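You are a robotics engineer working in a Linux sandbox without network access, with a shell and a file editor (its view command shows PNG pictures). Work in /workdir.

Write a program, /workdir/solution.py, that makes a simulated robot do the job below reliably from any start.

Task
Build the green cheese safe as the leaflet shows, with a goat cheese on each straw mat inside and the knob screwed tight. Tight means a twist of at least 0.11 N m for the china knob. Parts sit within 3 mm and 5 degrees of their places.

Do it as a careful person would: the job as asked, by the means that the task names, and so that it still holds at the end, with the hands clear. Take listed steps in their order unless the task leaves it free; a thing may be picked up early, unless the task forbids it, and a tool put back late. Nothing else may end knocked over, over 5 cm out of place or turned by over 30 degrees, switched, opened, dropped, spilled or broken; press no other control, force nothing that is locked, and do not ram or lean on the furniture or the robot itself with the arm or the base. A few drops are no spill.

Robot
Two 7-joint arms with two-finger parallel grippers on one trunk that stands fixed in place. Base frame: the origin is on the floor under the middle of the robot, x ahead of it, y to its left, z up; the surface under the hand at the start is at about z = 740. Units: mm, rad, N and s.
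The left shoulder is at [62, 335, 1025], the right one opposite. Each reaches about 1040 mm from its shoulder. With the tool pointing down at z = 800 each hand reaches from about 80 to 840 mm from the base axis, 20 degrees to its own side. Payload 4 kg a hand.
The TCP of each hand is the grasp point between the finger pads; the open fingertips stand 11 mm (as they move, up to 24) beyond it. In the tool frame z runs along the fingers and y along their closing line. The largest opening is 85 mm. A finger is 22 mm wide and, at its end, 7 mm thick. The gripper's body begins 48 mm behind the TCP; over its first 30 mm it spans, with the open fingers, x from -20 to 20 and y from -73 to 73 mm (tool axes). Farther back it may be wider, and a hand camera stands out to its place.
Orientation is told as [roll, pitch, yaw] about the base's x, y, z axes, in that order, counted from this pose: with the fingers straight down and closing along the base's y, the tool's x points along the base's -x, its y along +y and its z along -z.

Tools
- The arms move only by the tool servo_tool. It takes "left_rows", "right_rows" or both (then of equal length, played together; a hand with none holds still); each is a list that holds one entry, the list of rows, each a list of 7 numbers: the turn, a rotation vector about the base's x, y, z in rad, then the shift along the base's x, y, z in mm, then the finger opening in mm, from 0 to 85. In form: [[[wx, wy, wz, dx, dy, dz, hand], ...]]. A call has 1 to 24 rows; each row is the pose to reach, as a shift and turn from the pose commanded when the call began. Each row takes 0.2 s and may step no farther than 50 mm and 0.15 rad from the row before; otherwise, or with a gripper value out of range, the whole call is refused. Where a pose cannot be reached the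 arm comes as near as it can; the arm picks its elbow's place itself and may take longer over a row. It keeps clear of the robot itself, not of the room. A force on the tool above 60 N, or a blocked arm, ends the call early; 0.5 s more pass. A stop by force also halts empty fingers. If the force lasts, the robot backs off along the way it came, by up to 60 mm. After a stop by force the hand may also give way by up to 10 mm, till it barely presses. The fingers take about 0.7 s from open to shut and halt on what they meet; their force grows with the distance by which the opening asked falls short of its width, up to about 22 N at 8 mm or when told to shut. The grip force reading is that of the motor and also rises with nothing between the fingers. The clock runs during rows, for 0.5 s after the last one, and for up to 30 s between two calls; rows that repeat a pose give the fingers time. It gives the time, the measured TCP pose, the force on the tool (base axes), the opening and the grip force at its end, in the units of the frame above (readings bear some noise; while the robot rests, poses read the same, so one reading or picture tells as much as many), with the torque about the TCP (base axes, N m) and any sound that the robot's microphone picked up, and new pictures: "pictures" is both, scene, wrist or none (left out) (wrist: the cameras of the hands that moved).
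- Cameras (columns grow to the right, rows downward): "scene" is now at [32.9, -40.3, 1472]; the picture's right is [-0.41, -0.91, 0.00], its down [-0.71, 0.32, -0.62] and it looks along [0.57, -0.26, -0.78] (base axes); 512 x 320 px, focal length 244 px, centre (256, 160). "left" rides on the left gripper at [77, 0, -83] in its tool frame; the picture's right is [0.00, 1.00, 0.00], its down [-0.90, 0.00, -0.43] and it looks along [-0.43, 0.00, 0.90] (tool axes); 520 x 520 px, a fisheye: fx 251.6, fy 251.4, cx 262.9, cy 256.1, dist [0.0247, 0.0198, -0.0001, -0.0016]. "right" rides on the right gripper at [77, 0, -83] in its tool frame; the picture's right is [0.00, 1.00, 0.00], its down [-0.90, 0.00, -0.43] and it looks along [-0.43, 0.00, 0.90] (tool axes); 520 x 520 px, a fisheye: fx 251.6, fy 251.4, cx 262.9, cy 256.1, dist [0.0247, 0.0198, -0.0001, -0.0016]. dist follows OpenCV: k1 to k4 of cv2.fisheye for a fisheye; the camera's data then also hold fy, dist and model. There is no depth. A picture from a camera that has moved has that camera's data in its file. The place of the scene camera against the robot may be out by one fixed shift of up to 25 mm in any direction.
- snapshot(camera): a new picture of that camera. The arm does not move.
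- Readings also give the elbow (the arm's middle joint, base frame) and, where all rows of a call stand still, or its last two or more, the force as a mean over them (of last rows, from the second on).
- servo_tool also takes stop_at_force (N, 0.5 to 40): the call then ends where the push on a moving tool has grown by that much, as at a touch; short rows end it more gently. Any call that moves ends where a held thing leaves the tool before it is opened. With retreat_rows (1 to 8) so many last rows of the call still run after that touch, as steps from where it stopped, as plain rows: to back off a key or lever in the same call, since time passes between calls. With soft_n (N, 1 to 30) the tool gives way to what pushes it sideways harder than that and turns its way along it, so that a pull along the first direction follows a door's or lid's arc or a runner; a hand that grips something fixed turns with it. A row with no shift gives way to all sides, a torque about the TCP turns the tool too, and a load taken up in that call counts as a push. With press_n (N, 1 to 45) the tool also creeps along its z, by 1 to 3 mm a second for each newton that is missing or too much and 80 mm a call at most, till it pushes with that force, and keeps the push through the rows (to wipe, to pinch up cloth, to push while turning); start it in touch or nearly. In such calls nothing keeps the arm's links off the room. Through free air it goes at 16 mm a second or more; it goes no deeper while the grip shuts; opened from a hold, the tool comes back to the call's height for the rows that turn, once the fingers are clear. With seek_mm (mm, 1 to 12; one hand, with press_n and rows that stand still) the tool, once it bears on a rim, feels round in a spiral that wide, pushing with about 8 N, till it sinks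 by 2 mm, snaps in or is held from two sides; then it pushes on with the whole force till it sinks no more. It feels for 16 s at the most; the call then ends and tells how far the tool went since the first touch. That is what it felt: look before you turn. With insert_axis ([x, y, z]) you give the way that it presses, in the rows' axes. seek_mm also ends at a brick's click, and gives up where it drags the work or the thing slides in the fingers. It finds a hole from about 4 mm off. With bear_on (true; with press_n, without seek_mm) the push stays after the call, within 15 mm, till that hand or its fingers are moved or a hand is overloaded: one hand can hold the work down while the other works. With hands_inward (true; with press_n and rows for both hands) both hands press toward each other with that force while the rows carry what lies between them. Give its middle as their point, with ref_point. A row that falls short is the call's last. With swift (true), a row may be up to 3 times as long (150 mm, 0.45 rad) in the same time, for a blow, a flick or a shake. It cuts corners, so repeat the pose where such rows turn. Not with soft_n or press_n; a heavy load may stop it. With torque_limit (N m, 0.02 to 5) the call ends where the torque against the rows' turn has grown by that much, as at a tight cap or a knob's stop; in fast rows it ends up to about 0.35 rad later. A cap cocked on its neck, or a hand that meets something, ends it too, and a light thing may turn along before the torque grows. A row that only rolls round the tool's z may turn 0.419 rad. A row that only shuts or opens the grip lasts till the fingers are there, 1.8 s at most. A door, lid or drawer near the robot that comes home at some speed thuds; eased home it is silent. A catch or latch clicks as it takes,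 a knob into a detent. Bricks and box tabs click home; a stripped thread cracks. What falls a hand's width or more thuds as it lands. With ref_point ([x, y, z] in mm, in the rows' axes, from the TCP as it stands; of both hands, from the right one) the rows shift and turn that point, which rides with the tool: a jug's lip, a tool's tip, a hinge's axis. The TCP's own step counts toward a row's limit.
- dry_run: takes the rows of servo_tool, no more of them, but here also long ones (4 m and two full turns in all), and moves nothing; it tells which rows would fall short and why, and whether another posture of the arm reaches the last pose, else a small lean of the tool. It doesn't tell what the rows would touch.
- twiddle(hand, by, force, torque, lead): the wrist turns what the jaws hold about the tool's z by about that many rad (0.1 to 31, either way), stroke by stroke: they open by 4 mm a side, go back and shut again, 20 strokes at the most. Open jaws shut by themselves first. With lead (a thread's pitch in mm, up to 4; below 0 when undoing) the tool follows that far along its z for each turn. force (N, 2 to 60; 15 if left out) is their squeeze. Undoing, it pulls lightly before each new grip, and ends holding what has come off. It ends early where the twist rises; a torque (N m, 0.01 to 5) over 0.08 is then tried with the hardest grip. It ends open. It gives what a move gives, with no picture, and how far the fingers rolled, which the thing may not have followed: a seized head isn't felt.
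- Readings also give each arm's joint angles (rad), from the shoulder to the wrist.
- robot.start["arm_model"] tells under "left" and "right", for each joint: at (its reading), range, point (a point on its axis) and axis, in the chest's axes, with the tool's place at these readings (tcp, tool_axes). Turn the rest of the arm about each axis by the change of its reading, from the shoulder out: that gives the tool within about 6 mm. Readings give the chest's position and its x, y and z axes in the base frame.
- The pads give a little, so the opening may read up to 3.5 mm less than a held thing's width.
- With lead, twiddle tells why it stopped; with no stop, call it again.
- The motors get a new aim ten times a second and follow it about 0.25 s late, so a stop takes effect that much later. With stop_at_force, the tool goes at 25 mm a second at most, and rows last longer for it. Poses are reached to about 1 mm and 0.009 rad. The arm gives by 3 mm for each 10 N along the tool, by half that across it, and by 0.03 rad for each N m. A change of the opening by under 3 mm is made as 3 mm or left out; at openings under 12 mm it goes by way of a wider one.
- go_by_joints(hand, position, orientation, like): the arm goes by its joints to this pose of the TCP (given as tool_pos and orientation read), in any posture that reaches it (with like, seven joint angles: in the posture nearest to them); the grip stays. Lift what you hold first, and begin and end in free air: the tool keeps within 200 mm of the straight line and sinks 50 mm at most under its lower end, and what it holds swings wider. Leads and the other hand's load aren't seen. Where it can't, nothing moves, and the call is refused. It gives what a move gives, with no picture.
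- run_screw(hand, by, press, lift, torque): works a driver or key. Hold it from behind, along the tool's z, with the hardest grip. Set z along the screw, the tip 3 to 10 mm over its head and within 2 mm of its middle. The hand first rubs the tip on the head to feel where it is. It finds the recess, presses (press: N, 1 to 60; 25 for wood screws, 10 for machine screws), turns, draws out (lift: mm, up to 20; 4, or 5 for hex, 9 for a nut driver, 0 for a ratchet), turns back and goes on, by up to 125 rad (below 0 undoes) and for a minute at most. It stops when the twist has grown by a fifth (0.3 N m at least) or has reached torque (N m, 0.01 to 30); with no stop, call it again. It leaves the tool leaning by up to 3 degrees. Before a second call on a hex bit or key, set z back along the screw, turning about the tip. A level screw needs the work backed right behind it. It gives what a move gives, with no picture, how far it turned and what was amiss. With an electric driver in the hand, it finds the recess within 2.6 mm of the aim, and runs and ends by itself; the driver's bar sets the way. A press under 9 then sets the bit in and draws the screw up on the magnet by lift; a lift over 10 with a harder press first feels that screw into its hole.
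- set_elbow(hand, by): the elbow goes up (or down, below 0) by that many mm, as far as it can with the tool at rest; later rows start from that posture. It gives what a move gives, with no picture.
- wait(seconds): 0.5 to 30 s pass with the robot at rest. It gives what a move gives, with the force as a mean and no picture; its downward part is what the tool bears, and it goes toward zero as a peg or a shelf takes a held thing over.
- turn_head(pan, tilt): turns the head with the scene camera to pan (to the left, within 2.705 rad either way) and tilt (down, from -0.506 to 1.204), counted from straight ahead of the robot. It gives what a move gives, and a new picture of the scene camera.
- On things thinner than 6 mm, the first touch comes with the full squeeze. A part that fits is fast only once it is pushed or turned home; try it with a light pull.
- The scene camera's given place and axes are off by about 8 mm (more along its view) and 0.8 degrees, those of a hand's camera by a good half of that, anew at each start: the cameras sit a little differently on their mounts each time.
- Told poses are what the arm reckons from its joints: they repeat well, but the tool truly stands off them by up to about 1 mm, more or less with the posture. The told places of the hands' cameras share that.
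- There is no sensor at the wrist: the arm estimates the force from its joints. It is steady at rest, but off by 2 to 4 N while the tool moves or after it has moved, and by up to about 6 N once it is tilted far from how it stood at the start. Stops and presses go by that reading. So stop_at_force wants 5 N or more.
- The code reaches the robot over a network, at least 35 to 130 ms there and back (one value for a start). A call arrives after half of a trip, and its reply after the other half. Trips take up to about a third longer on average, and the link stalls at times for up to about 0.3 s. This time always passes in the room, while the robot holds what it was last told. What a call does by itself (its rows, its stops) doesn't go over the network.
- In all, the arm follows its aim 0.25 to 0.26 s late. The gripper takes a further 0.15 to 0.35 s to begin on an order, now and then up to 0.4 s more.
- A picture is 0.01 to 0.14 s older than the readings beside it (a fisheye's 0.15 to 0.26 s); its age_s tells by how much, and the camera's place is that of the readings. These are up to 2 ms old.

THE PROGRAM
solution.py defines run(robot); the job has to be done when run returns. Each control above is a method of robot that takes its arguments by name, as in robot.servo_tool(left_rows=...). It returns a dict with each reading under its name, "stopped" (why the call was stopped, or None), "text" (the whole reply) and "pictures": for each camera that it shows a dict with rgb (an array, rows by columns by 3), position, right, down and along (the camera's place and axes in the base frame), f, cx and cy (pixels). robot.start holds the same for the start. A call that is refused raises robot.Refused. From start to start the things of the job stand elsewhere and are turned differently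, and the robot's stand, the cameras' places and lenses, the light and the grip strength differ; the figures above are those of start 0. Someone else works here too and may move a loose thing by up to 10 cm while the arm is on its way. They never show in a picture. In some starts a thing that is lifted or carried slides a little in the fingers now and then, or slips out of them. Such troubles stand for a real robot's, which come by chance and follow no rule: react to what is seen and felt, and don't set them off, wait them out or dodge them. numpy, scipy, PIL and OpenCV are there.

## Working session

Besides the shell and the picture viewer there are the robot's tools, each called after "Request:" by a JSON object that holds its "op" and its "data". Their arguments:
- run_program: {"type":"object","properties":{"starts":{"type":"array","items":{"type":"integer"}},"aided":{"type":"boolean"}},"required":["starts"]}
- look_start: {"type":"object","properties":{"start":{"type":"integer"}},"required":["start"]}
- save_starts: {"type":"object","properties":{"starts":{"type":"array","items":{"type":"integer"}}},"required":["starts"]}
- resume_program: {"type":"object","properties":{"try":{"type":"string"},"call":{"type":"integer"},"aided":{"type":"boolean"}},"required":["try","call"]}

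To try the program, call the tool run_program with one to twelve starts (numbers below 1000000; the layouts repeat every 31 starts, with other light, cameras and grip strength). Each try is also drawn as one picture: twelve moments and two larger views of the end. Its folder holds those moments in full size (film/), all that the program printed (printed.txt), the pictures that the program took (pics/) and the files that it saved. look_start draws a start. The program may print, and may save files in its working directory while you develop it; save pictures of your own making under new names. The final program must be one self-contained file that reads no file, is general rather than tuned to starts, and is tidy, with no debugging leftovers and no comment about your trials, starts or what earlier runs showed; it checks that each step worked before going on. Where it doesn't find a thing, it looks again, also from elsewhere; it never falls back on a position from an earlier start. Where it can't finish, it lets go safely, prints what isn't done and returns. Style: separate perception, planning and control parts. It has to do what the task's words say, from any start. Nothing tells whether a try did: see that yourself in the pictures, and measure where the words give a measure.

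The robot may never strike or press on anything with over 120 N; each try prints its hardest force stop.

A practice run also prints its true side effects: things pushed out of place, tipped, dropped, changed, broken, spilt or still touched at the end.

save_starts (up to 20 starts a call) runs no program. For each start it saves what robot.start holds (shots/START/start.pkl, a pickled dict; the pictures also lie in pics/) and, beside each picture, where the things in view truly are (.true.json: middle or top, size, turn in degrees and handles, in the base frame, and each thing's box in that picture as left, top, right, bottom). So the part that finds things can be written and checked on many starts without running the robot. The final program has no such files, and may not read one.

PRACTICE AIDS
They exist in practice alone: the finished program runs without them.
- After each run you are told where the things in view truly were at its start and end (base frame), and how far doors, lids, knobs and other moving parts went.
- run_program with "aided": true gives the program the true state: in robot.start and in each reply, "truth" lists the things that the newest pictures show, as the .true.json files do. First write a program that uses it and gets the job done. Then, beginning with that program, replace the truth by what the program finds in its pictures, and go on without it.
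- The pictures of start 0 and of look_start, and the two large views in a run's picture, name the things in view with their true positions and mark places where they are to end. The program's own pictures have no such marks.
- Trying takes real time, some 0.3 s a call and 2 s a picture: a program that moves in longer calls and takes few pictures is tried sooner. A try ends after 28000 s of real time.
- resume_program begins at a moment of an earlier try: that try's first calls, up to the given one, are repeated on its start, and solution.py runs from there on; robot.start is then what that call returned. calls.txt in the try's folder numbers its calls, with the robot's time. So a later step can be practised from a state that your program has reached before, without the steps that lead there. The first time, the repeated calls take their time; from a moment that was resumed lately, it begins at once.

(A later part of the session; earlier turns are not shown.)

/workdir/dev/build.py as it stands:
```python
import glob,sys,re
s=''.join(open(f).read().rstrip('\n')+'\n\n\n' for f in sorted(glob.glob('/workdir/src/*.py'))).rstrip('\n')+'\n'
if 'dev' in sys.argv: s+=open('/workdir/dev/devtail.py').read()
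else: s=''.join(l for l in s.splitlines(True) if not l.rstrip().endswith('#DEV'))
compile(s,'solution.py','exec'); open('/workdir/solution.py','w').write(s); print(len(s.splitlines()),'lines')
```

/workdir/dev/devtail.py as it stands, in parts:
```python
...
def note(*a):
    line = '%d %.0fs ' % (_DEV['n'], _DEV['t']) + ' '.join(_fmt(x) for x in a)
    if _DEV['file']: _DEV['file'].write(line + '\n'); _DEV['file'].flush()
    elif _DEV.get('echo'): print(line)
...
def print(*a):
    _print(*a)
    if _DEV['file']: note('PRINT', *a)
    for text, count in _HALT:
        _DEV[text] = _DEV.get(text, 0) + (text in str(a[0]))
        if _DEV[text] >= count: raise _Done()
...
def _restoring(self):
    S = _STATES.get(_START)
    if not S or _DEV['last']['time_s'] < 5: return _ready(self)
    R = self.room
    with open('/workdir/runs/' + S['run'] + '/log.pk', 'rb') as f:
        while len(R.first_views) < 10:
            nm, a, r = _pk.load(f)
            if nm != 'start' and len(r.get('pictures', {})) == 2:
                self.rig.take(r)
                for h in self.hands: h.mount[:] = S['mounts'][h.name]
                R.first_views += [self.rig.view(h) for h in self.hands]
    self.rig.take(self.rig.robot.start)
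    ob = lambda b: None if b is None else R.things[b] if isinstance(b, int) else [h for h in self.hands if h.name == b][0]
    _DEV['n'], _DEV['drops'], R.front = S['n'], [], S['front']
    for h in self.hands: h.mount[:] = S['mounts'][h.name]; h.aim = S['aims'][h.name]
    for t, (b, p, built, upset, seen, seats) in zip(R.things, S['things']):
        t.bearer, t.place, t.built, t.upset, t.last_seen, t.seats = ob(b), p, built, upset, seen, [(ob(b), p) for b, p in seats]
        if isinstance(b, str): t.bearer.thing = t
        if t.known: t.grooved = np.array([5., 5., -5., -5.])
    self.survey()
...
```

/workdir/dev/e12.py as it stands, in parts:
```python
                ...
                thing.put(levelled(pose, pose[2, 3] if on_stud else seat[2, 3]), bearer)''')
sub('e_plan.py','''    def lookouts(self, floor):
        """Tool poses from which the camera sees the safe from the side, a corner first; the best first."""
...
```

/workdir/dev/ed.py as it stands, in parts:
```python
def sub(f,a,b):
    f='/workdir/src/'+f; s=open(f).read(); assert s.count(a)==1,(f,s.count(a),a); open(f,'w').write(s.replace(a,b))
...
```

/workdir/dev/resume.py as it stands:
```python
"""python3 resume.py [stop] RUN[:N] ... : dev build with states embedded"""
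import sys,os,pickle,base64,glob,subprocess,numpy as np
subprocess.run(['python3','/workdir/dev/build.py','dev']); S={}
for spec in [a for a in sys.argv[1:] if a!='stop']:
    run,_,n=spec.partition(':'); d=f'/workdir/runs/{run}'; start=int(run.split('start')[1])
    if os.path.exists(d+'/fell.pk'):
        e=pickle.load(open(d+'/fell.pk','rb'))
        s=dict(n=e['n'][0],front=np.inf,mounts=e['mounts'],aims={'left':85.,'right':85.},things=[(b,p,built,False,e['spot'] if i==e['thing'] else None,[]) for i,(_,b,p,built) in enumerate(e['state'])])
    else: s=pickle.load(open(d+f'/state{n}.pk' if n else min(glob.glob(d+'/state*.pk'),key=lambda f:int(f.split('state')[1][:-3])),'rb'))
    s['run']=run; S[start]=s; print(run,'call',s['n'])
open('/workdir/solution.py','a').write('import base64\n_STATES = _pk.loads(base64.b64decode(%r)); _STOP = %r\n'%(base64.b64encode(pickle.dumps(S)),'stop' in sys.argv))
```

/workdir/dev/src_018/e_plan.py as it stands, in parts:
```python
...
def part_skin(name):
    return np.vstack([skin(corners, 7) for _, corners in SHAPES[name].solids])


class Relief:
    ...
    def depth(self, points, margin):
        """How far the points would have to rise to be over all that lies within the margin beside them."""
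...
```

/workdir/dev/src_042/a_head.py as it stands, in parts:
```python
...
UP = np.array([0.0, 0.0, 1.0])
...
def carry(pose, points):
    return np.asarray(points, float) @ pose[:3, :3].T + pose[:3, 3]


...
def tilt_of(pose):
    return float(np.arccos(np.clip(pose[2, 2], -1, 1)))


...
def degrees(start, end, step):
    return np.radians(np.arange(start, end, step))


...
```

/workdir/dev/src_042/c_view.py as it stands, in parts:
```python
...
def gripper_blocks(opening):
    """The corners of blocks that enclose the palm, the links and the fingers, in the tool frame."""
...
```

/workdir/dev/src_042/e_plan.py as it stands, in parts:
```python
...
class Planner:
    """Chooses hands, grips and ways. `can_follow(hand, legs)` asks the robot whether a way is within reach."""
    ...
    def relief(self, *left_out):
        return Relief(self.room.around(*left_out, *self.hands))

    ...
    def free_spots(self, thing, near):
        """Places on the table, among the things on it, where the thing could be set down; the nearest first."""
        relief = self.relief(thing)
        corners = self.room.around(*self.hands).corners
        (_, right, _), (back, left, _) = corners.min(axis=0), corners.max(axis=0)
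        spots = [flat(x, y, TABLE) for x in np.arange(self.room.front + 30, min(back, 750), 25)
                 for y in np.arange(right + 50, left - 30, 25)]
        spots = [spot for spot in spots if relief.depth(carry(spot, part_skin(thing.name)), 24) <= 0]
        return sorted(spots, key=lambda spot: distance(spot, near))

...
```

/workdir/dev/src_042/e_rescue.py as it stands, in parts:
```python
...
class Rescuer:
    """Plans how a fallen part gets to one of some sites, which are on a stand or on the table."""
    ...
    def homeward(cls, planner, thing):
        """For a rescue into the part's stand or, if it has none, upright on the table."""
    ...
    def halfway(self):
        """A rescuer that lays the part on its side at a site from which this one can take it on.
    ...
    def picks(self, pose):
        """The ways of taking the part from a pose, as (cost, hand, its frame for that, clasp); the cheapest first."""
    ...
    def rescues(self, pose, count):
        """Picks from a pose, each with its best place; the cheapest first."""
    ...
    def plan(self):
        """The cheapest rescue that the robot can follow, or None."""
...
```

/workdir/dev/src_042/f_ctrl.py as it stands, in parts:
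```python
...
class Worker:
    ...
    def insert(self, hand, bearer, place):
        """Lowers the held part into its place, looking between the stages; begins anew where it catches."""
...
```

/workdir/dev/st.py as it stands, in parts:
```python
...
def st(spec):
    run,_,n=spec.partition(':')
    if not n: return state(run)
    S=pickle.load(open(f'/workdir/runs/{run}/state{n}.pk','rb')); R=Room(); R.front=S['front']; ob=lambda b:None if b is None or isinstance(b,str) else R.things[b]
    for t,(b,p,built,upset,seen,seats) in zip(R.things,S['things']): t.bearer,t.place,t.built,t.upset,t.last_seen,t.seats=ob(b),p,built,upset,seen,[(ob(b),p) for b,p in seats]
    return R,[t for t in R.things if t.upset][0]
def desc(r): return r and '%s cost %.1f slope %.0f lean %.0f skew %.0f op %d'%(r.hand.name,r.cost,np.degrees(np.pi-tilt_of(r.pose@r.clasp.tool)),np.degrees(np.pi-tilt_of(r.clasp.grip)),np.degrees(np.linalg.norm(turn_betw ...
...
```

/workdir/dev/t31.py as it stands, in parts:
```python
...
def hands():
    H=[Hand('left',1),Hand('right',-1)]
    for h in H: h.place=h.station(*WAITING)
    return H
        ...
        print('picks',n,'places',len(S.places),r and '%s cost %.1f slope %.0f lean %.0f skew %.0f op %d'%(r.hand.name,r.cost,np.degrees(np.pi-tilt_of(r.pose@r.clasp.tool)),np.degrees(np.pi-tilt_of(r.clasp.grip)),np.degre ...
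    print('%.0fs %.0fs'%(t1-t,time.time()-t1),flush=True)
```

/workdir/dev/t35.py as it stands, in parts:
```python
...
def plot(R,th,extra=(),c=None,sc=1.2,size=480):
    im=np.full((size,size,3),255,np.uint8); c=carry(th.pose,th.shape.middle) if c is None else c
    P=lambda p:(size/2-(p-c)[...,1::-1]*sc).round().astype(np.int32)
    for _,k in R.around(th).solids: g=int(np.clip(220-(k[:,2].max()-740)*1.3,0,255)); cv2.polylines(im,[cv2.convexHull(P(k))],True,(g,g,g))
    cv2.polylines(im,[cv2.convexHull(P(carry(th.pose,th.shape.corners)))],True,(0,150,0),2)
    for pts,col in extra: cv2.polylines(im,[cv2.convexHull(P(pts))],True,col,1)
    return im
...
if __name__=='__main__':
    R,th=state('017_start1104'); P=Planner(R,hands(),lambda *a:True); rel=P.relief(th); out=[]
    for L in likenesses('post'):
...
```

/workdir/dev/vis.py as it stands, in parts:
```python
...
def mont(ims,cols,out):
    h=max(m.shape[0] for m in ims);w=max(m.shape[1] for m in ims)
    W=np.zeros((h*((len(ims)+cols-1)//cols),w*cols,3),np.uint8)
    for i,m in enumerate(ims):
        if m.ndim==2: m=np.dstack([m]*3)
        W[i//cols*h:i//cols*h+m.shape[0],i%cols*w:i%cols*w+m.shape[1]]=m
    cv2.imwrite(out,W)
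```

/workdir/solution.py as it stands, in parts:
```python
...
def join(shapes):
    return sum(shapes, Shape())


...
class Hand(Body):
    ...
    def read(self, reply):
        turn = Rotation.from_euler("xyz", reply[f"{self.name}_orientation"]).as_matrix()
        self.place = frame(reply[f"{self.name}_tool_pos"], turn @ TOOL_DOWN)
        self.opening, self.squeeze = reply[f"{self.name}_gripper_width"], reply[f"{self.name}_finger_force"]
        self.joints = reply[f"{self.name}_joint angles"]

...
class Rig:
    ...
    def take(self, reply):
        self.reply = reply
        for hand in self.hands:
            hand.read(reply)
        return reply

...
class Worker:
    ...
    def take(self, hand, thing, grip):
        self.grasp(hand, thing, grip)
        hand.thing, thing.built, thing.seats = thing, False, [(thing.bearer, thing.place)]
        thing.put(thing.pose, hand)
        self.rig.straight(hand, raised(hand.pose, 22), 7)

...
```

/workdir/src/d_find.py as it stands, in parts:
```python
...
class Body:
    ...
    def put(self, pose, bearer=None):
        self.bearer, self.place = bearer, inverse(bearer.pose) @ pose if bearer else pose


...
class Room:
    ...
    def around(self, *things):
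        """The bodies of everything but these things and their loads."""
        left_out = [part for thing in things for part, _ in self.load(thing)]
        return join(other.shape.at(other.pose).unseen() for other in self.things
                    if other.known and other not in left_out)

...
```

View /workdir/v/a.png

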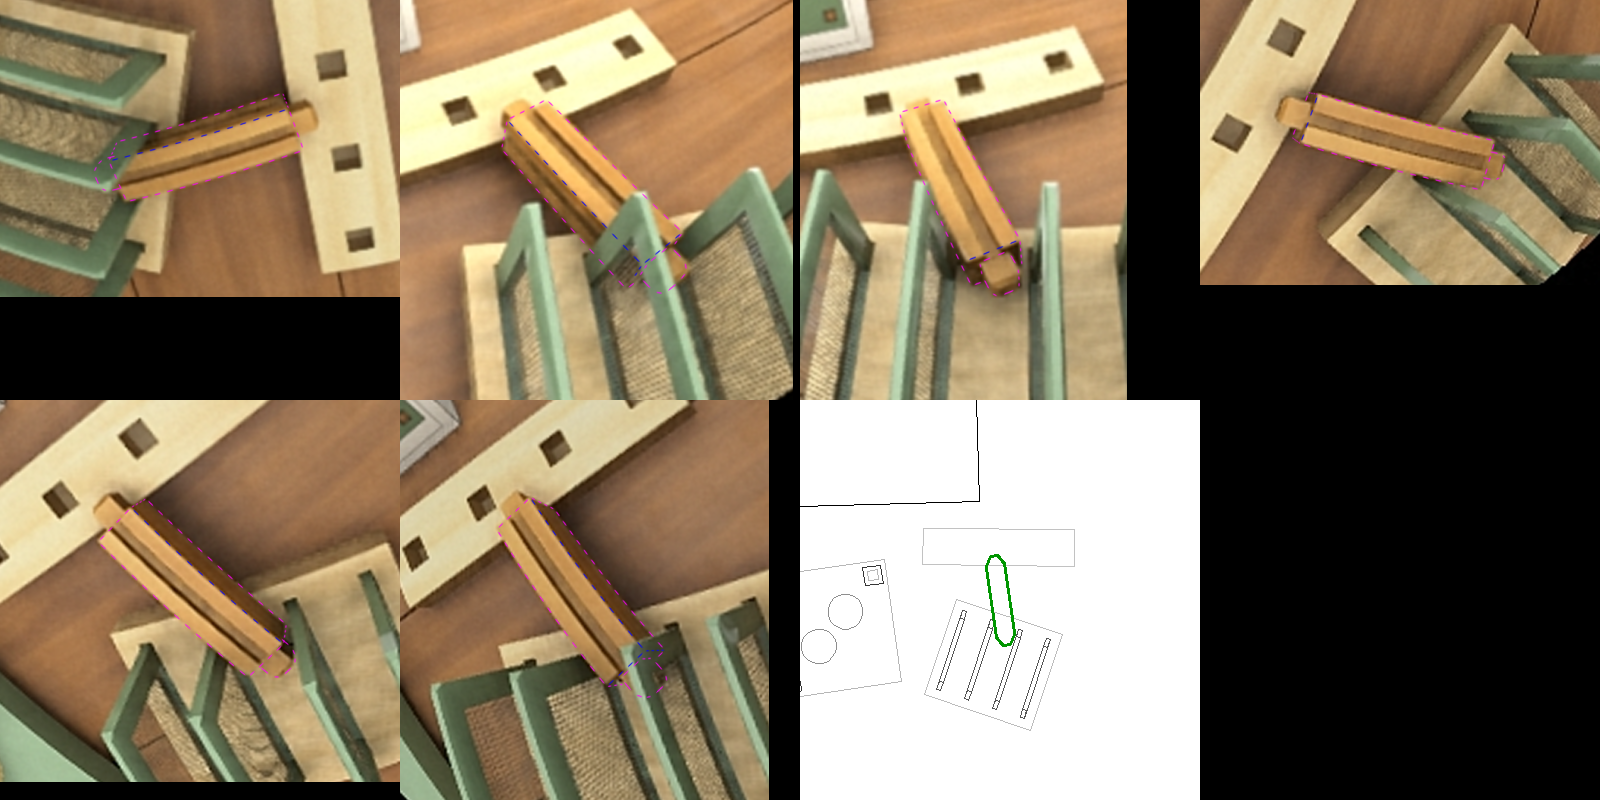

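```bash
cd /workdir; cat > /tmp/e.py <<'EOF'
import sys; sys.path.insert(0,'/workdir/dev')
from ed import *
sub('e_plan.py','''        relief = self.relief(thing)
        corners = self.room.around(*self.hands).corners
''','''        relief, body = self.relief(thing), part_skin(thing.name) - thing.shape.corners[:, 2].min() * UP
        corners = self.room.around(*self.hands).corners
''')
sub('e_plan.py','relief.depth(carry(spot, part_skin(thing.name)), 24) <= 0]','relief.depth(carry(spot, body), 24) <= 0]')
EOF
python3 /tmp/e.py; cd dev; cat > t57.py <<'EOF'
from d218 import *
ims=[]
for spec in ('042_start230:99','017_start1104'):
    R,th=st(spec); P=Planner(R,hands(),lambda *a:True); X=Rescuer.homeward(P,th); t=time.time(); r=X.plan(); print(spec,len(P.free_spots(th,th.pose)),len(X.picks(th.pose)),desc(r))
    H=X.halfway(); t1=time.time(); r=H.plan(); print(len(H.places),len(H.rescues(th.pose,60)),desc(r),'%.0fs %.0fs'%(t1-t,time.time()-t1)); extra=[(carry(p,th.shape.corners),(200,200,0)) for p in H.places[::4]]
    if r:
        extra+=[(carry(r.pose@r.clasp.tool,b),(255,0,255)) for b in gripper_blocks(r.clasp.opening)]+[(carry(r.place,th.shape.corners),(0,0,255))]
        pose=th.pose; th.put(r.place); print(' then',desc(Rescuer.homeward(P,th).plan()),r.place[:3,3],np.degrees(tilt_of(r.place))); th.put(pose)
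    ims.append(plot(R,th,extra,sc=.9,size=560))
mont(ims,2,'/workdir/v/a.png')
EOF
python3 t57.py
```

```text
042_start230:99 57 20 None
24 10 right cost 15.2 slope 8 lean 90 skew 0 op 35 1s 0s
 then right cost 8.2 slope 45 lean 45 skew 0 op 35 [ 754.55 -256.39  753.  ] 89.99999999999999
017_start1104 45 0 None
24 0 None 2s 0s
```

View /workdir/v/a.png

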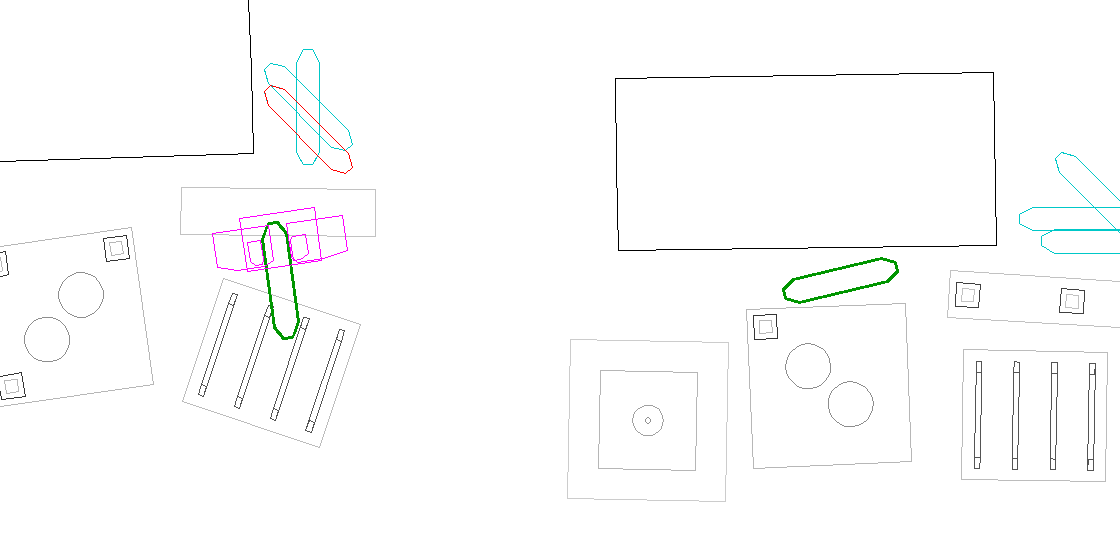

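```bash
cd /workdir; python3 - <<'EOF'
print(' '.join(l.split()[0]+':'+l.split()[1]+l.split()[3][0] for l in open('runs/042_start230/calls.txt').readlines()[66:96]))
s=open('dev/devtail.py').read()
a=s.index("    with open('/workdir/runs/' + S['run']"); b=s.index("    self.rig.take(self.rig.robot.start)")
if 'path.exists' not in s:
    s=s[:a]+"    if _os.path.exists('/workdir/runs/' + S['run'] + '/log.pk'):\n"+''.join('    '+l for l in s[a:b].splitlines(True))+s[b:]
    open('dev/devtail.py','w').write(s)
EOF
python3 dev/resume.py 042_start230:79; echo "_UNTIL = 'panel'" >> solution.py; python3 -c "compile(open('/workdir/solution.py').read(),'s','exec')"
```

```text
67:146.9s 68:148.5s 69:149.8s 70:150.8s 71:151.1d 72:154.3s 73:157.8s 74:159.1s 75:160.6s 76:162.1s 77:163.6s 78:166.2s 79:169.2s 80:171.2s 81:173.7s 82:187.1s 83:187.1d 84:190.7s 85:190.8d 86:195.2s 87:195.3d 88:197.4s 89:201.9s 90:201.9d 91:205.1s 92:205.2d 93:207.4s 94:207.5d 95:209.9s 96:219.3s
2472 lines
042_start230 call 79
```

Request:
{"op": "resume_program", "data": {"try": "runs/042_start230", "call": 78, "aided": true}}

```text
start 230: the program ran to its end; ended at 393 s after 84 calls; force stops 0; side effects: none; picture: runs/043_start230/film.png
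truly, at the start (base frame, mm): cheese safe floor middle [512.0, -21.0, 754.0], turned -82.0 degrees; grooved post middle [629.0, -171.0, 810.0], turned -91.0 degrees; gauze panel middle [481.0, -191.0, 794.0], turned -18.0 degrees; grooved post middle [628.0, -229.0, 810.0], turned -91.0 degrees; gauze panel middle [467.0, -231.0, 794.0], turned -18.0 degrees; grooved post middle [627.0, -287.0, 810.0], turned -1.0 degrees; gauze panel middle [454.0, -271.0, 794.0], turned -18.0 degrees; grooved post middle [626.0, -345.0, 810.0], turned -1.0 degrees; gauze panel middle [441.0, -311.0, 794.0], turned -18.0 degrees; goat cheese middle [610.0, 168.0, 756.0], turned -33.0 degrees; goat cheese middle [605.0, 369.0, 756.0], turned 134.0 degrees; cheese safe roof middle [459.0, 239.0, 768.0], turned -94.0 degrees; china knob middle [725.0, 322.0, 757.0], turned -175.0 degrees; panel holder middle [461.0, -251.0, 752.0], turned -108.0 degrees; post holder middle [627.0, -258.0, 750.0], turned -91.0 degrees
truly, at the end (base frame, mm): cheese safe floor middle [509.0, -26.0, 754.0], turned -83.0 degrees; grooved post middle [433.0, 33.0, 818.0], turned -83.0 degrees; gauze panel middle [480.0, -191.0, 794.0], turned -18.0 degrees; grooved post middle [568.0, 50.0, 818.0], turned -173.0 degrees; gauze panel middle [466.0, -231.0, 794.0], turned -18.0 degrees; grooved post middle [451.0, -102.0, 818.0], turned 7.0 degrees; gauze panel middle [452.0, -274.0, 794.0], turned -18.0 degrees; grooved post middle [586.0, -84.0, 818.0], turned 98.0 degrees; gauze panel middle [441.0, -311.0, 794.0], turned -18.0 degrees; goat cheese middle [486.0, -4.0, 784.0], turned -41.0 degrees; goat cheese middle [532.0, -44.0, 784.0], turned 126.0 degrees; cheese safe roof middle [459.0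, 239.0, 768.0], turned -94.0 degrees; china knob middle [725.0, 322.0, 757.0], turned -175.0 degrees; panel holder middle [461.0, -251.0, 752.0], turned -108.0 degrees; post holder middle [628.0, -258.0, 750.0], turned -91.0 degrees; cheese safe leaflet middle [781.0, -18.0, 873.0], turned -89.0 degrees
REACHED panel
time 392.6 calls 163 cpu 41
```

```bash
cd /workdir; d=$(ls -d runs/043*); grep -E "PRINT|found|rescue|dragged|picked|CAUGHT|CRASH|REFUSED|built|move|SOUND|stopped|grooves [123]" $d/notes.txt | cut -c1-190 | head -50
```

```text
97 214s found True None 83.2 <post 551,-261,773 err -0.7,-0.1,-1.6 y116 t83>
98 214s rescue right 12.2 slope 7.61 lean 90.0 skew 0.000 [0.000 20.7 82.0] 35.0
102 231s picked 26.1 31.7 [0.24 0.24 25.7]
122 287s found True None 89.9 <post 743,-317,752 err -0.9,0.4,-1.4 y-180 t90>
123 287s rescue right 8.54 slope 34.9 lean 55.0 skew 0.000 [-0.000 -16.9 77.9] 35.0
128 306s picked 26.1 31.6 [0.22 -0.28 25.0]
140 334s grooves 3 [1.07 0.000 -5.04 -6.53] <post 627,-345,810 err -1.0,-0.9,0.0 y-0 t0>
142 338s move post right 2.35 0.000 [452.6 -97.3 768.0]
152 362s stopped stopped in row 11 (right hand): the force on the tool changed by as much as
153 363s CAUGHT post 1
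157 370s stopped stopped in row 12 (right hand): the force on the tool changed by as much as
158 371s CAUGHT post 2
163 393s built True [0.087 -0.26 -0.10] <post 449,-103,818 err -2.5,-0.8,-0.1 y0 t0>
163 393s PRINT REACHED panel
```

```bash
cd /workdir; python3 dev/build.py; awk 'length>120' solution.py | wc -l; grep -c "note(\|DEV" solution.py; wc -l solution.py; diff dev/sol_042.py solution.py; python3 -c "import ast;ast.parse(open('solution.py').read());print('ok')"
```

```text
2321 lines
0
0
2321 solution.py
1382c1382
<         relief = self.relief(thing)
---
>         relief, body = self.relief(thing), part_skin(thing.name) - thing.shape.corners[:, 2].min() * UP
1387c1387
<         spots = [spot for spot in spots if relief.depth(carry(spot, part_skin(thing.name)), 24) <= 0]
---
>         spots = [spot for spot in spots if relief.depth(carry(spot, body), 24) <= 0]
ok
```

Request:
{"op": "run_program", "data": {"starts": [235,236,237,238,239,240,241,242,243,244]}}

```text
start 235: the program ran to its end; ended at 620 s after 205 calls; force stops 0; side effects: none; picture: runs/044_start235/film.png
truly, at the start (base frame, mm): cheese safe floor middle [511.0, -67.0, 754.0], turned -9.0 degrees; grooved post middle [583.0, -254.0, 810.0], turned -89.0 degrees; gauze panel middle [452.0, -230.0, 794.0], turned 2.0 degrees; grooved post middle [584.0, -312.0, 810.0], turned -89.0 degrees; gauze panel middle [454.0, -272.0, 794.0], turned 2.0 degrees; grooved post middle [585.0, -370.0, 810.0], turned 1.0 degrees; gauze panel middle [456.0, -314.0, 794.0], turned 2.0 degrees; grooved post middle [586.0, -428.0, 810.0], turned 1.0 degrees; gauze panel middle [458.0, -356.0, 794.0], turned 2.0 degrees; goat cheese middle [543.0, 308.0, 756.0], turned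 -8.0 degrees; goat cheese middle [622.0, 326.0, 756.0], turned -22.0 degrees; cheese safe roof middle [508.0, 152.0, 768.0], turned -169.0 degrees; china knob middle [441.0, 321.0, 757.0], turned -15.0 degrees; panel holder middle [455.0, -293.0, 752.0], turned -88.0 degrees; post holder middle [585.0, -341.0, 750.0], turned -89.0 degrees; cheese safe leaflet middle [776.0, -101.0, 873.0], turned -90.0 degrees
truly, at the end (base frame, mm): cheese safe floor middle [511.0, -67.0, 754.0], turned -10.0 degrees; grooved post middle [455.0, 11.0, 818.0], turned -100.0 degrees; gauze panel middle [578.0, -79.0, 817.0], turned -100.0 degrees; grooved post middle [590.0, -12.0, 818.0], turned 170.0 degrees; grooved post middle [433.0, -123.0, 818.0], turned -10.0 degrees; gauze panel middle [499.0, -134.0, 817.0], turned -10.0 degrees; grooved post middle [567.0, -146.0, 818.0], turned 80.0 degrees; gauze panel middle [444.0, -55.0, 817.0], turned -100.0 degrees; goat cheese middle [486.0, -86.0, 784.0], turned -18.0 degrees; goat cheese middle [537.0, -49.0, 784.0], turned -31.0 degrees; cheese safe roof middle [511.0, -66.0, 897.0], turned 170.0 degrees; china knob middle [511.0, -66.0, 931.0], turned -24.0 degrees; panel holder middle [455.0, -293.0, 752.0], turned -88.0 degrees; post holder middle [585.0, -341.0, 750.0], turned -89.0 degrees; hive roof middle [448.0, -685.0, 768.0], turned -90.0 degrees; crown board middle [610.0, -685.0, 750.0], turned -90.0 degrees
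The cheese safe is built and its knob is tight.

start 236: the program ran to its end; ended at 647 s after 211 calls; force stops 0; side effects: none; picture: runs/044_start236/film.png
truly, at the start (base frame, mm): cheese safe floor middle [524.0, -102.0, 754.0], turned 3.0 degrees; grooved post middle [625.0, -256.0, 810.0], turned -93.0 degrees; gauze panel middle [492.0, -268.0, 794.0], turned -1.0 degrees; grooved post middle [622.0, -314.0, 810.0], turned -93.0 degrees; gauze panel middle [491.0, -310.0, 794.0], turned -1.0 degrees; grooved post middle [619.0, -372.0, 810.0], turned -3.0 degrees; gauze panel middle [490.0, -352.0, 794.0], turned -1.0 degrees; grooved post middle [615.0, -429.0, 810.0], turned -3.0 degrees; gauze panel middle [490.0, -394.0, 794.0], turned -1.0 degrees; goat cheese middle [693.0, 229.0, 756.0], turned 80.0 degrees; goat cheese middle [562.0, 253.0, 756.0], turned 22.0 degrees; cheese safe roof middle [486.0, 99.0, 768.0], turned -91.0 degrees; china knob middle [396.0, 249.0, 757.0], turned 111.0 degrees; panel holder middle [491.0, -331.0, 752.0], turned -91.0 degrees; post holder middle [620.0, -343.0, 750.0], turned -93.0 degrees; cheese safe leaflet middle [772.0, -76.0, 873.0], turned -89.0 degrees
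truly, at the end (base frame, mm): cheese safe floor middle [524.0, -100.0, 754.0], turned -1.0 degrees; grooved post middle [458.0, -31.0, 818.0], turned -91.0 degrees; gauze panel middle [592.0, -101.0, 817.0], turned -91.0 degrees; grooved post middle [593.0, -33.0, 818.0], turned 178.0 degrees; grooved post middle [455.0, -167.0, 818.0], turned -1.0 degrees; gauze panel middle [522.0, -168.0, 817.0], turned -1.0 degrees; grooved post middle [591.0, -169.0, 818.0], turned 90.0 degrees; gauze panel middle [457.0, -98.0, 817.0], turned -91.0 degrees; goat cheese middle [501.0, -122.0, 784.0], turned 21.0 degrees; cheese safe roof middle [524.0, -99.0, 896.0], turned -91.0 degrees; china knob middle [524.0, -99.0, 931.0], turned 111.0 degrees; panel holder middle [491.0, -330.0, 752.0], turned -91.0 degrees; post holder middle [620.0, -342.0, 750.0], turned -93.0 degrees; hive roof middle [448.0, -735.0, 768.0], turned -90.0 degrees
Hitch: the cheese slipped out of the hand
The cheese safe is built and its knob is tight.

start 237: the program ran to its end; ended at 689 s after 236 calls; force stops 0; side effects: none; picture: runs/044_start237/film.png
truly, at the start (base frame, mm): cheese safe floor middle [710.0, -74.0, 754.0], turned -94.0 degrees; grooved post middle [739.0, -223.0, 810.0], turned -93.0 degrees; gauze panel middle [613.0, -246.0, 794.0], turned -7.0 degrees; grooved post middle [736.0, -281.0, 810.0], turned -93.0 degrees; gauze panel middle [608.0, -288.0, 794.0], turned -7.0 degrees; grooved post middle [733.0, -339.0, 810.0], turned -3.0 degrees; gauze panel middle [603.0, -329.0, 794.0], turned -7.0 degrees; grooved post middle [729.0, -397.0, 810.0], turned -3.0 degrees; gauze panel middle [598.0, -371.0, 794.0], turned -7.0 degrees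; goat cheese middle [784.0, 95.0, 756.0], turned -94.0 degrees; goat cheese middle [859.0, 293.0, 756.0], turned -56.0 degrees; cheese safe roof middle [605.0, 153.0, 768.0], turned -79.0 degrees; china knob middle [616.0, 318.0, 757.0], turned 57.0 degrees; hive roof middle [598.0, -685.0, 768.0], turned -90.0 degrees
truly, at the end (base frame, mm): cheese safe floor middle [590.0, -66.0, 754.0], turned -100.0 degrees; grooved post middle [535.0, 13.0, 818.0], turned -100.0 degrees; gauze panel middle [657.0, -79.0, 817.0], turned -100.0 degrees; grooved post middle [669.0, -11.0, 818.0], turned 170.0 degrees; grooved post middle [645.0, -145.0, 818.0], turned 79.0 degrees; gauze panel middle [578.0, -133.0, 817.0], turned -10.0 degrees; grooved post middle [511.0, -121.0, 818.0], turned -10.0 degrees; gauze panel middle [523.0, -55.0, 817.0], turned -100.0 degrees; goat cheese middle [610.0, -92.0, 784.0], turned -105.0 degrees; goat cheese middle [574.0, -43.0, 784.0], turned -68.0 degrees; cheese safe roof middle [590.0, -67.0, 897.0], turned -100.0 degrees; china knob middle [590.0, -67.0, 931.0], turned 47.0 degrees; panel holder middle [606.0, -309.0, 752.0], turned -97.0 degrees; hive roof middle [598.0, -685.0, 768.0], turned -90.0 degrees; post holder middle [734.0, -310.0, 750.0], turned -93.0 degrees
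The cheese safe is built and its knob is tight.

start 238: the program ran to its end; ended at 599 s after 193 calls; force stops 0; side effects: none; picture: runs/044_start238/film.png
truly, at the start (base frame, mm): cheese safe floor middle [534.0, -1.0, 754.0], turned 93.0 degrees; grooved post middle [621.0, -155.0, 810.0], turned -83.0 degrees; gauze panel middle [467.0, -168.0, 794.0], turned -13.0 degrees; grooved post middle [628.0, -213.0, 810.0], turned -83.0 degrees; gauze panel middle [457.0, -209.0, 794.0], turned -13.0 degrees; grooved post middle [634.0, -271.0, 810.0], turned 7.0 degrees; gauze panel middle [448.0, -250.0, 794.0], turned -13.0 degrees; grooved post middle [641.0, -328.0, 810.0], turned 7.0 degrees; gauze panel middle [438.0, -291.0, 794.0], turned -13.0 degrees; goat cheese middle [392.0, 46.0, 756.0], turned 29.0 degrees; goat cheese middle [624.0, 293.0, 756.0], turned -119.0 degrees; cheese safe roof middle [444.0, 254.0, 768.0], turned 87.0 degrees; china knob middle [588.0, 369.0, 757.0], turned 6.0 degrees; panel holder middle [453.0, -229.0, 752.0], turned -103.0 degrees; post holder middle [631.0, -242.0, 750.0], turned -83.0 degrees; cheese safe leaflet middle [789.0, -23.0, 873.0], turned -90.0 degrees
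truly, at the end (base frame, mm): cheese safe floor middle [534.0, -1.0, 754.0], turned 92.0 degrees; grooved post middle [463.0, 64.0, 818.0], turned -87.0 degrees; gauze panel middle [602.0, 1.0, 817.0], turned -88.0 degrees; gauze panel middle [532.0, 67.0, 817.0], turned 2.0 degrees; grooved post middle [469.0, -72.0, 818.0], turned 2.0 degrees; gauze panel middle [537.0, -69.0, 817.0], turned 2.0 degrees; grooved post middle [605.0, -67.0, 818.0], turned 92.0 degrees; gauze panel middle [466.0, -4.0, 817.0], turned -88.0 degrees; goat cheese middle [513.0, 21.0, 784.0], turned 32.0 degrees; goat cheese middle [557.0, -24.0, 784.0], turned -117.0 degrees; cheese safe roof middle [534.0, -2.0, 897.0], turned 93.0 degrees; china knob middle [534.0, -2.0, 931.0], turned 9.0 degrees; hive roof middle [448.0, -635.0, 768.0], turned -90.0 degrees; panel holder middle [453.0, -229.0, 752.0], turned -103.0 degrees; crown board middle [610.0, -635.0, 750.0], turned -90.0 degrees; post holder middle [631.0, -242.0, 750.0], turned -83.0 degrees
The cheese safe is built and its knob is tight.

start 239: the program ran to its end; ended at 622 s after 204 calls; force stops 0; side effects: none; picture: runs/044_start239/film.png
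truly, at the start (base frame, mm): cheese safe floor middle [607.0, -59.0, 754.0], turned -85.0 degrees; grooved post middle [712.0, -235.0, 810.0], turned -89.0 degrees; gauze panel middle [564.0, -232.0, 794.0], turned 11.0 degrees; grooved post middle [712.0, -293.0, 810.0], turned -89.0 degrees; gauze panel middle [572.0, -274.0, 794.0], turned 11.0 degrees; grooved post middle [713.0, -351.0, 810.0], turned 1.0 degrees; gauze panel middle [580.0, -315.0, 794.0], turned 11.0 degrees; grooved post middle [714.0, -409.0, 810.0], turned 1.0 degrees; gauze panel middle [588.0, -356.0, 794.0], turned 11.0 degrees; goat cheese middle [735.0, 105.0, 756.0], turned -124.0 degrees; goat cheese middle [525.0, 295.0, 756.0], turned 52.0 degrees; cheese safe roof middle [572.0, 147.0, 768.0], turned -91.0 degrees; china knob middle [799.0, 254.0, 757.0], turned -56.0 degrees; panel holder middle [576.0, -294.0, 752.0], turned -79.0 degrees; post holder middle [713.0, -322.0, 750.0], turned -89.0 degrees
truly, at the end (base frame, mm): cheese safe floor middle [607.0, -59.0, 754.0], turned -85.0 degrees; grooved post middle [534.0, 3.0, 818.0], turned -86.0 degrees; gauze panel middle [675.0, -54.0, 817.0], turned -86.0 degrees; grooved post middle [669.0, 15.0, 818.0], turned -176.0 degrees; gauze panel middle [602.0, 9.0, 817.0], turned 4.0 degrees; grooved post middle [545.0, -132.0, 818.0], turned 5.0 degrees; gauze panel middle [612.0, -127.0, 817.0], turned 4.0 degrees; grooved post middle [681.0, -121.0, 818.0], turned 95.0 degrees; gauze panel middle [539.0, -64.0, 817.0], turned 94.0 degrees; goat cheese middle [583.0, -38.0, 784.0], turned -134.0 degrees; goat cheese middle [631.0, -78.0, 784.0], turned 42.0 degrees; cheese safe roof middle [607.0, -59.0, 897.0],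 turned -85.0 degrees; china knob middle [607.0, -59.0, 931.0], turned 163.0 degrees; panel holder middle [576.0, -294.0, 752.0], turned -79.0 degrees; hive roof middle [548.0, -685.0, 768.0], turned -90.0 degrees; post holder middle [713.0, -322.0, 750.0], turned -89.0 degrees
The cheese safe is built and its knob is tight.

start 240: the program ran to its end; ended at 610 s after 190 calls; force stops 0; side effects: none; picture: runs/044_start240/film.png
truly, at the start (base frame, mm): cheese safe floor middle [529.0, -118.0, 754.0], turned 176.0 degrees; grooved post middle [685.0, -267.0, 810.0], turned -95.0 degrees; gauze panel middle [535.0, -288.0, 794.0], turned -13.0 degrees; grooved post middle [680.0, -325.0, 810.0], turned -95.0 degrees; gauze panel middle [525.0, -328.0, 794.0], turned -13.0 degrees; grooved post middle [675.0, -383.0, 810.0], turned -5.0 degrees; gauze panel middle [515.0, -369.0, 794.0], turned -13.0 degrees; grooved post middle [670.0, -441.0, 810.0], turned -5.0 degrees; gauze panel middle [506.0, -410.0, 794.0], turned -13.0 degrees; goat cheese middle [793.0, 267.0, 756.0], turned 147.0 degrees; goat cheese middle [463.0, 258.0, 756.0], turned -172.0 degrees; cheese safe roof middle [585.0, 105.0, 768.0], turned -171.0 degrees; china knob middle [639.0, 266.0, 757.0], turned 118.0 degrees; hive roof middle [498.0, -735.0, 768.0], turned -90.0 degrees; crown board middle [660.0, -735.0, 750.0], turned -90.0 degrees; mating hive body middle [577.0, -1000.0, 790.0], turned -90.0 degrees
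truly, at the end (base frame, mm): cheese safe floor middle [529.0, -118.0, 754.0], turned 176.0 degrees; grooved post middle [466.0, -44.0, 818.0], turned -95.0 degrees; gauze panel middle [596.0, -123.0, 817.0], turned -95.0 degrees; grooved post middle [602.0, -55.0, 818.0], turned 175.0 degrees; grooved post middle [456.0, -180.0, 818.0], turned -5.0 degrees; gauze panel middle [523.0, -185.0, 817.0], turned -5.0 degrees; grooved post middle [591.0, -191.0, 818.0], turned 85.0 degrees; gauze panel middle [461.0, -112.0, 817.0], turned -95.0 degrees; goat cheese middle [506.0, -137.0, 784.0], turned 143.0 degrees; cheese safe roof middle [529.0, -118.0, 896.0], turned 176.0 degrees; china knob middle [529.0, -118.0, 931.0], turned 114.0 degrees; panel holder middle [520.0, -349.0, 752.0], turned -103.0 degrees; post holder middle [678.0, -354.0, 750.0], turned -95.0 degrees; hive roof middle [498.0, -735.0, 768.0], turned -90.0 degrees
The cheese safe is built and its knob is tight.

start 241: the program ran to its end; ended at 600 s after 194 calls; force stops 0; side effects: none; picture: runs/044_start241/film.png
truly, at the start (base frame, mm): cheese safe floor middle [542.0, -50.0, 754.0], turned 7.0 degrees; grooved post middle [693.0, -183.0, 810.0], turned -91.0 degrees; gauze panel middle [547.0, -226.0, 794.0], turned -33.0 degrees; grooved post middle [693.0, -241.0, 810.0], turned -91.0 degrees; gauze panel middle [524.0, -261.0, 794.0], turned -33.0 degrees; grooved post middle [692.0, -299.0, 810.0], turned -1.0 degrees; gauze panel middle [501.0, -296.0, 794.0], turned -33.0 degrees; grooved post middle [691.0, -357.0, 810.0], turned -1.0 degrees; gauze panel middle [478.0, -331.0, 794.0], turned -33.0 degrees; goat cheese middle [787.0, 300.0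, 756.0], turned 118.0 degrees; goat cheese middle [674.0, 293.0, 756.0], turned -150.0 degrees; cheese safe roof middle [528.0, 155.0, 768.0], turned -88.0 degrees; china knob middle [680.0, 172.0, 757.0], turned 45.0 degrees; hive roof middle [498.0, -685.0, 768.0], turned -90.0 degrees; cheese safe leaflet middle [836.0, -28.0, 873.0], turned -90.0 degrees
truly, at the end (base frame, mm): cheese safe floor middle [542.0, -50.0, 754.0], turned 4.0 degrees; grooved post middle [470.0, 14.0, 818.0], turned -86.0 degrees; gauze panel middle [610.0, -45.0, 817.0], turned -86.0 degrees; grooved post middle [605.0, 23.0, 818.0], turned -177.0 degrees; gauze panel middle [538.0, 18.0, 817.0], turned 4.0 degrees; grooved post middle [479.0, -122.0, 818.0], turned 4.0 degrees; gauze panel middle [546.0, -117.0, 817.0], turned 4.0 degrees; grooved post middle [615.0, -113.0, 818.0], turned 94.0 degrees; gauze panel middle [474.0, -54.0, 817.0], turned -86.0 degrees; goat cheese middle [561.0, -26.0, 784.0], turned 107.0 degrees; goat cheese middle [522.0, -75.0, 784.0], turned -161.0 degrees; cheese safe roof middle [542.0, -49.0, 897.0], turned -86.0 degrees; china knob middle [542.0, -49.0, 931.0], turned 34.0 degrees; panel holder middle [513.0, -278.0, 752.0], turned -123.0 degrees; hive roof middle [498.0, -685.0, 768.0], turned -90.0 degrees; post holder middle [692.0, -270.0, 750.0], turned -91.0 degrees
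The cheese safe is built and its knob is tight.

start 242: the program ran to its end; ended at 666 s after 225 calls; force stops 0; side effects: none; picture: runs/044_start242/film.png
truly, at the start (base frame, mm): cheese safe floor middle [581.0, 37.0, 754.0], turned -84.0 degrees; grooved post middle [635.0, -144.0, 810.0], turned -86.0 degrees; gauze panel middle [507.0, -113.0, 794.0], turned -2.0 degrees; grooved post middle [640.0, -202.0, 810.0], turned -86.0 degrees; gauze panel middle [506.0, -155.0, 794.0], turned -2.0 degrees; grooved post middle [644.0, -260.0, 810.0], turned 4.0 degrees; gauze panel middle [505.0, -197.0, 794.0], turned -2.0 degrees; grooved post middle [649.0, -318.0, 810.0], turned 4.0 degrees; gauze panel middle [504.0, -239.0, 794.0], turned -2.0 degrees; goat cheese middle [432.0, 16.0, 756.0], turned 66.0 degrees; goat cheese middle [697.0, 272.0, 756.0], turned -176.0 degrees; cheese safe roof middle [535.0, 355.0, 768.0], turned 92.0 degrees; china knob middle [487.0, 176.0, 757.0], turned -21.0 degrees; panel holder middle [505.0, -176.0, 752.0], turned -92.0 degrees; post holder middle [642.0, -231.0, 750.0], turned -86.0 degrees; cheese safe leaflet middle [833.0, -3.0, 873.0], turned -92.0 degrees
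truly, at the end (base frame, mm): cheese safe floor middle [528.0, 28.0, 754.0], turned -87.0 degrees; grooved post middle [457.0, 93.0, 818.0], turned -88.0 degrees; gauze panel middle [596.0, 31.0, 817.0], turned -88.0 degrees; grooved post middle [593.0, 99.0, 818.0], turned -178.0 degrees; gauze panel middle [526.0, 97.0, 817.0], turned 2.0 degrees; grooved post middle [599.0, -37.0, 818.0], turned 92.0 degrees; gauze panel middle [531.0, -40.0, 817.0], turned 2.0 degrees; grooved post middle [463.0, -42.0, 818.0], turned 3.0 degrees; gauze panel middle [460.0, 26.0, 817.0], turned -88.0 degrees; goat cheese middle [507.0, 50.0, 784.0], turned 65.0 degrees; goat cheese middle [552.0, 6.0, 784.0], turned 171.0 degrees; cheese safe roof middle [529.0, 28.0, 896.0], turned 93.0 degrees; china knob middle [529.0, 28.0, 931.0], turned -17.0 degrees; hive roof middle [498.0, -585.0, 768.0], turned -90.0 degrees; panel holder middle [506.0, -174.0, 752.0], turned -92.0 degrees; crown board middle [660.0, -585.0, 750.0], turned -90.0 degrees
Hitch: the cheese is not where it was
Hitch: the knob is not where it was
The cheese safe is built and its knob is tight.

start 243: the program ran to its end; ended at 615 s after 204 calls; force stops 0; side effects: none; picture: runs/044_start243/film.png
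truly, at the start (base frame, mm): cheese safe floor middle [634.0, -117.0, 754.0], turned -96.0 degrees; grooved post middle [745.0, -268.0, 810.0], turned -92.0 degrees; gauze panel middle [541.0, -268.0, 794.0], turned 19.0 degrees; grooved post middle [743.0, -326.0, 810.0], turned -92.0 degrees; gauze panel middle [555.0, -308.0, 794.0], turned 19.0 degrees; grooved post middle [741.0, -384.0, 810.0], turned -2.0 degrees; gauze panel middle [568.0, -348.0, 794.0], turned 19.0 degrees; grooved post middle [740.0, -442.0, 810.0], turned -2.0 degrees; gauze panel middle [582.0, -388.0, 794.0], turned 19.0 degrees; goat cheese middle [731.0, 31.0, 756.0], turned -83.0 degrees; goat cheese middle [727.0, 129.0, 756.0], turned -95.0 degrees; cheese safe roof middle [573.0, 90.0, 768.0], turned 0.0 degrees; china knob middle [757.0, 211.0, 757.0], turned -151.0 degrees; panel holder middle [562.0, -328.0, 752.0], turned -71.0 degrees; post holder middle [742.0, -355.0, 750.0], turned -92.0 degrees
truly, at the end (base frame, mm): cheese safe floor middle [634.0, -117.0, 754.0], turned -97.0 degrees; grooved post middle [575.0, -41.0, 818.0], turned -97.0 degrees; gauze panel middle [567.0, -108.0, 817.0], turned 83.0 degrees; grooved post middle [710.0, -58.0, 818.0], turned 173.0 degrees; gauze panel middle [625.0, -184.0, 817.0], turned -7.0 degrees; grooved post middle [693.0, -193.0, 818.0], turned 82.0 degrees; gauze panel middle [643.0, -49.0, 817.0], turned -7.0 degrees; grooved post middle [558.0, -176.0, 818.0], turned -8.0 degrees; gauze panel middle [702.0, -126.0, 817.0], turned 83.0 degrees; goat cheese middle [654.0, -142.0, 784.0], turned -75.0 degrees; goat cheese middle [614.0, -91.0, 784.0], turned -102.0 degrees; cheese safe roof middle [634.0, -117.0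, 897.0], turned -7.0 degrees; china knob middle [634.0, -117.0, 931.0], turned -144.0 degrees; panel holder middle [562.0, -328.0, 752.0], turned -71.0 degrees; hive roof middle [548.0, -735.0, 768.0], turned -90.0 degrees; post holder middle [742.0, -355.0, 750.0], turned -92.0 degrees
The cheese safe is built and its knob is tight.

start 244: the program ran to its end; ended at 785 s after 289 calls; force stops 0; side effects: none; picture: runs/044_start244/film.png
truly, at the start (base frame, mm): cheese safe floor middle [652.0, -7.0, 754.0], turned -97.0 degrees; grooved post middle [739.0, -202.0, 810.0], turned -103.0 degrees; gauze panel middle [566.0, -194.0, 794.0], turned -8.0 degrees; grooved post middle [727.0, -259.0, 810.0], turned -103.0 degrees; gauze panel middle [560.0, -236.0, 794.0], turned -8.0 degrees; grooved post middle [714.0, -315.0, 810.0], turned -13.0 degrees; gauze panel middle [554.0, -277.0, 794.0], turned -8.0 degrees; grooved post middle [701.0, -372.0, 810.0], turned -13.0 degrees; gauze panel middle [549.0, -319.0, 794.0], turned -8.0 degrees; goat cheese middle [488.0, 30.0, 756.0], turned 158.0 degrees; goat cheese middle [917.0, 275.0, 756.0], turned -123.0 degrees; cheese safe roof middle [655.0, 198.0, 768.0], turned 91.0 degrees; china knob middle [839.0, 318.0, 757.0], turned -47.0 degrees; hive roof middle [548.0, -635.0, 768.0], turned -90.0 degrees; mating hive body middle [627.0, -900.0, 790.0], turned -90.0 degrees; crown board middle [710.0, -635.0, 750.0], turned -90.0 degrees
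truly, at the end (base frame, mm): cheese safe floor middle [540.0, 3.0, 754.0], turned -100.0 degrees; grooved post middle [485.0, 82.0, 818.0], turned -100.0 degrees; gauze panel middle [552.0, 70.0, 817.0], turned -11.0 degrees; grooved post middle [619.0, 58.0, 818.0], turned 169.0 degrees; gauze panel middle [607.0, -9.0, 817.0], turned -101.0 degrees; grooved post middle [595.0, -75.0, 818.0], turned 79.0 degrees; gauze panel middle [473.0, 16.0, 817.0], turned -101.0 degrees; grooved post middle [461.0, -51.0, 818.0], turned -10.0 degrees; gauze panel middle [527.0, -63.0, 817.0], turned -10.0 degrees; goat cheese middle [558.0, -22.0, 784.0], turned 163.0 degrees; goat cheese middle [525.0, 28.0, 784.0], turned -134.0 degrees; cheese safe roof middle [539.0, 3.0, 896.0], turned 80.0 degrees; china knob middle [539.0, 3.0, 931.0], turned 153.0 degrees; hive roof middle [548.0, -635.0, 768.0], turned -90.0 degrees; panel holder middle [557.0, -257.0, 752.0], turned -98.0 degrees; post holder middle [720.0, -287.0, 750.0], turned -103.0 degrees
Hitch: the knob is not where it was
The cheese safe is built and its knob is tight.
```

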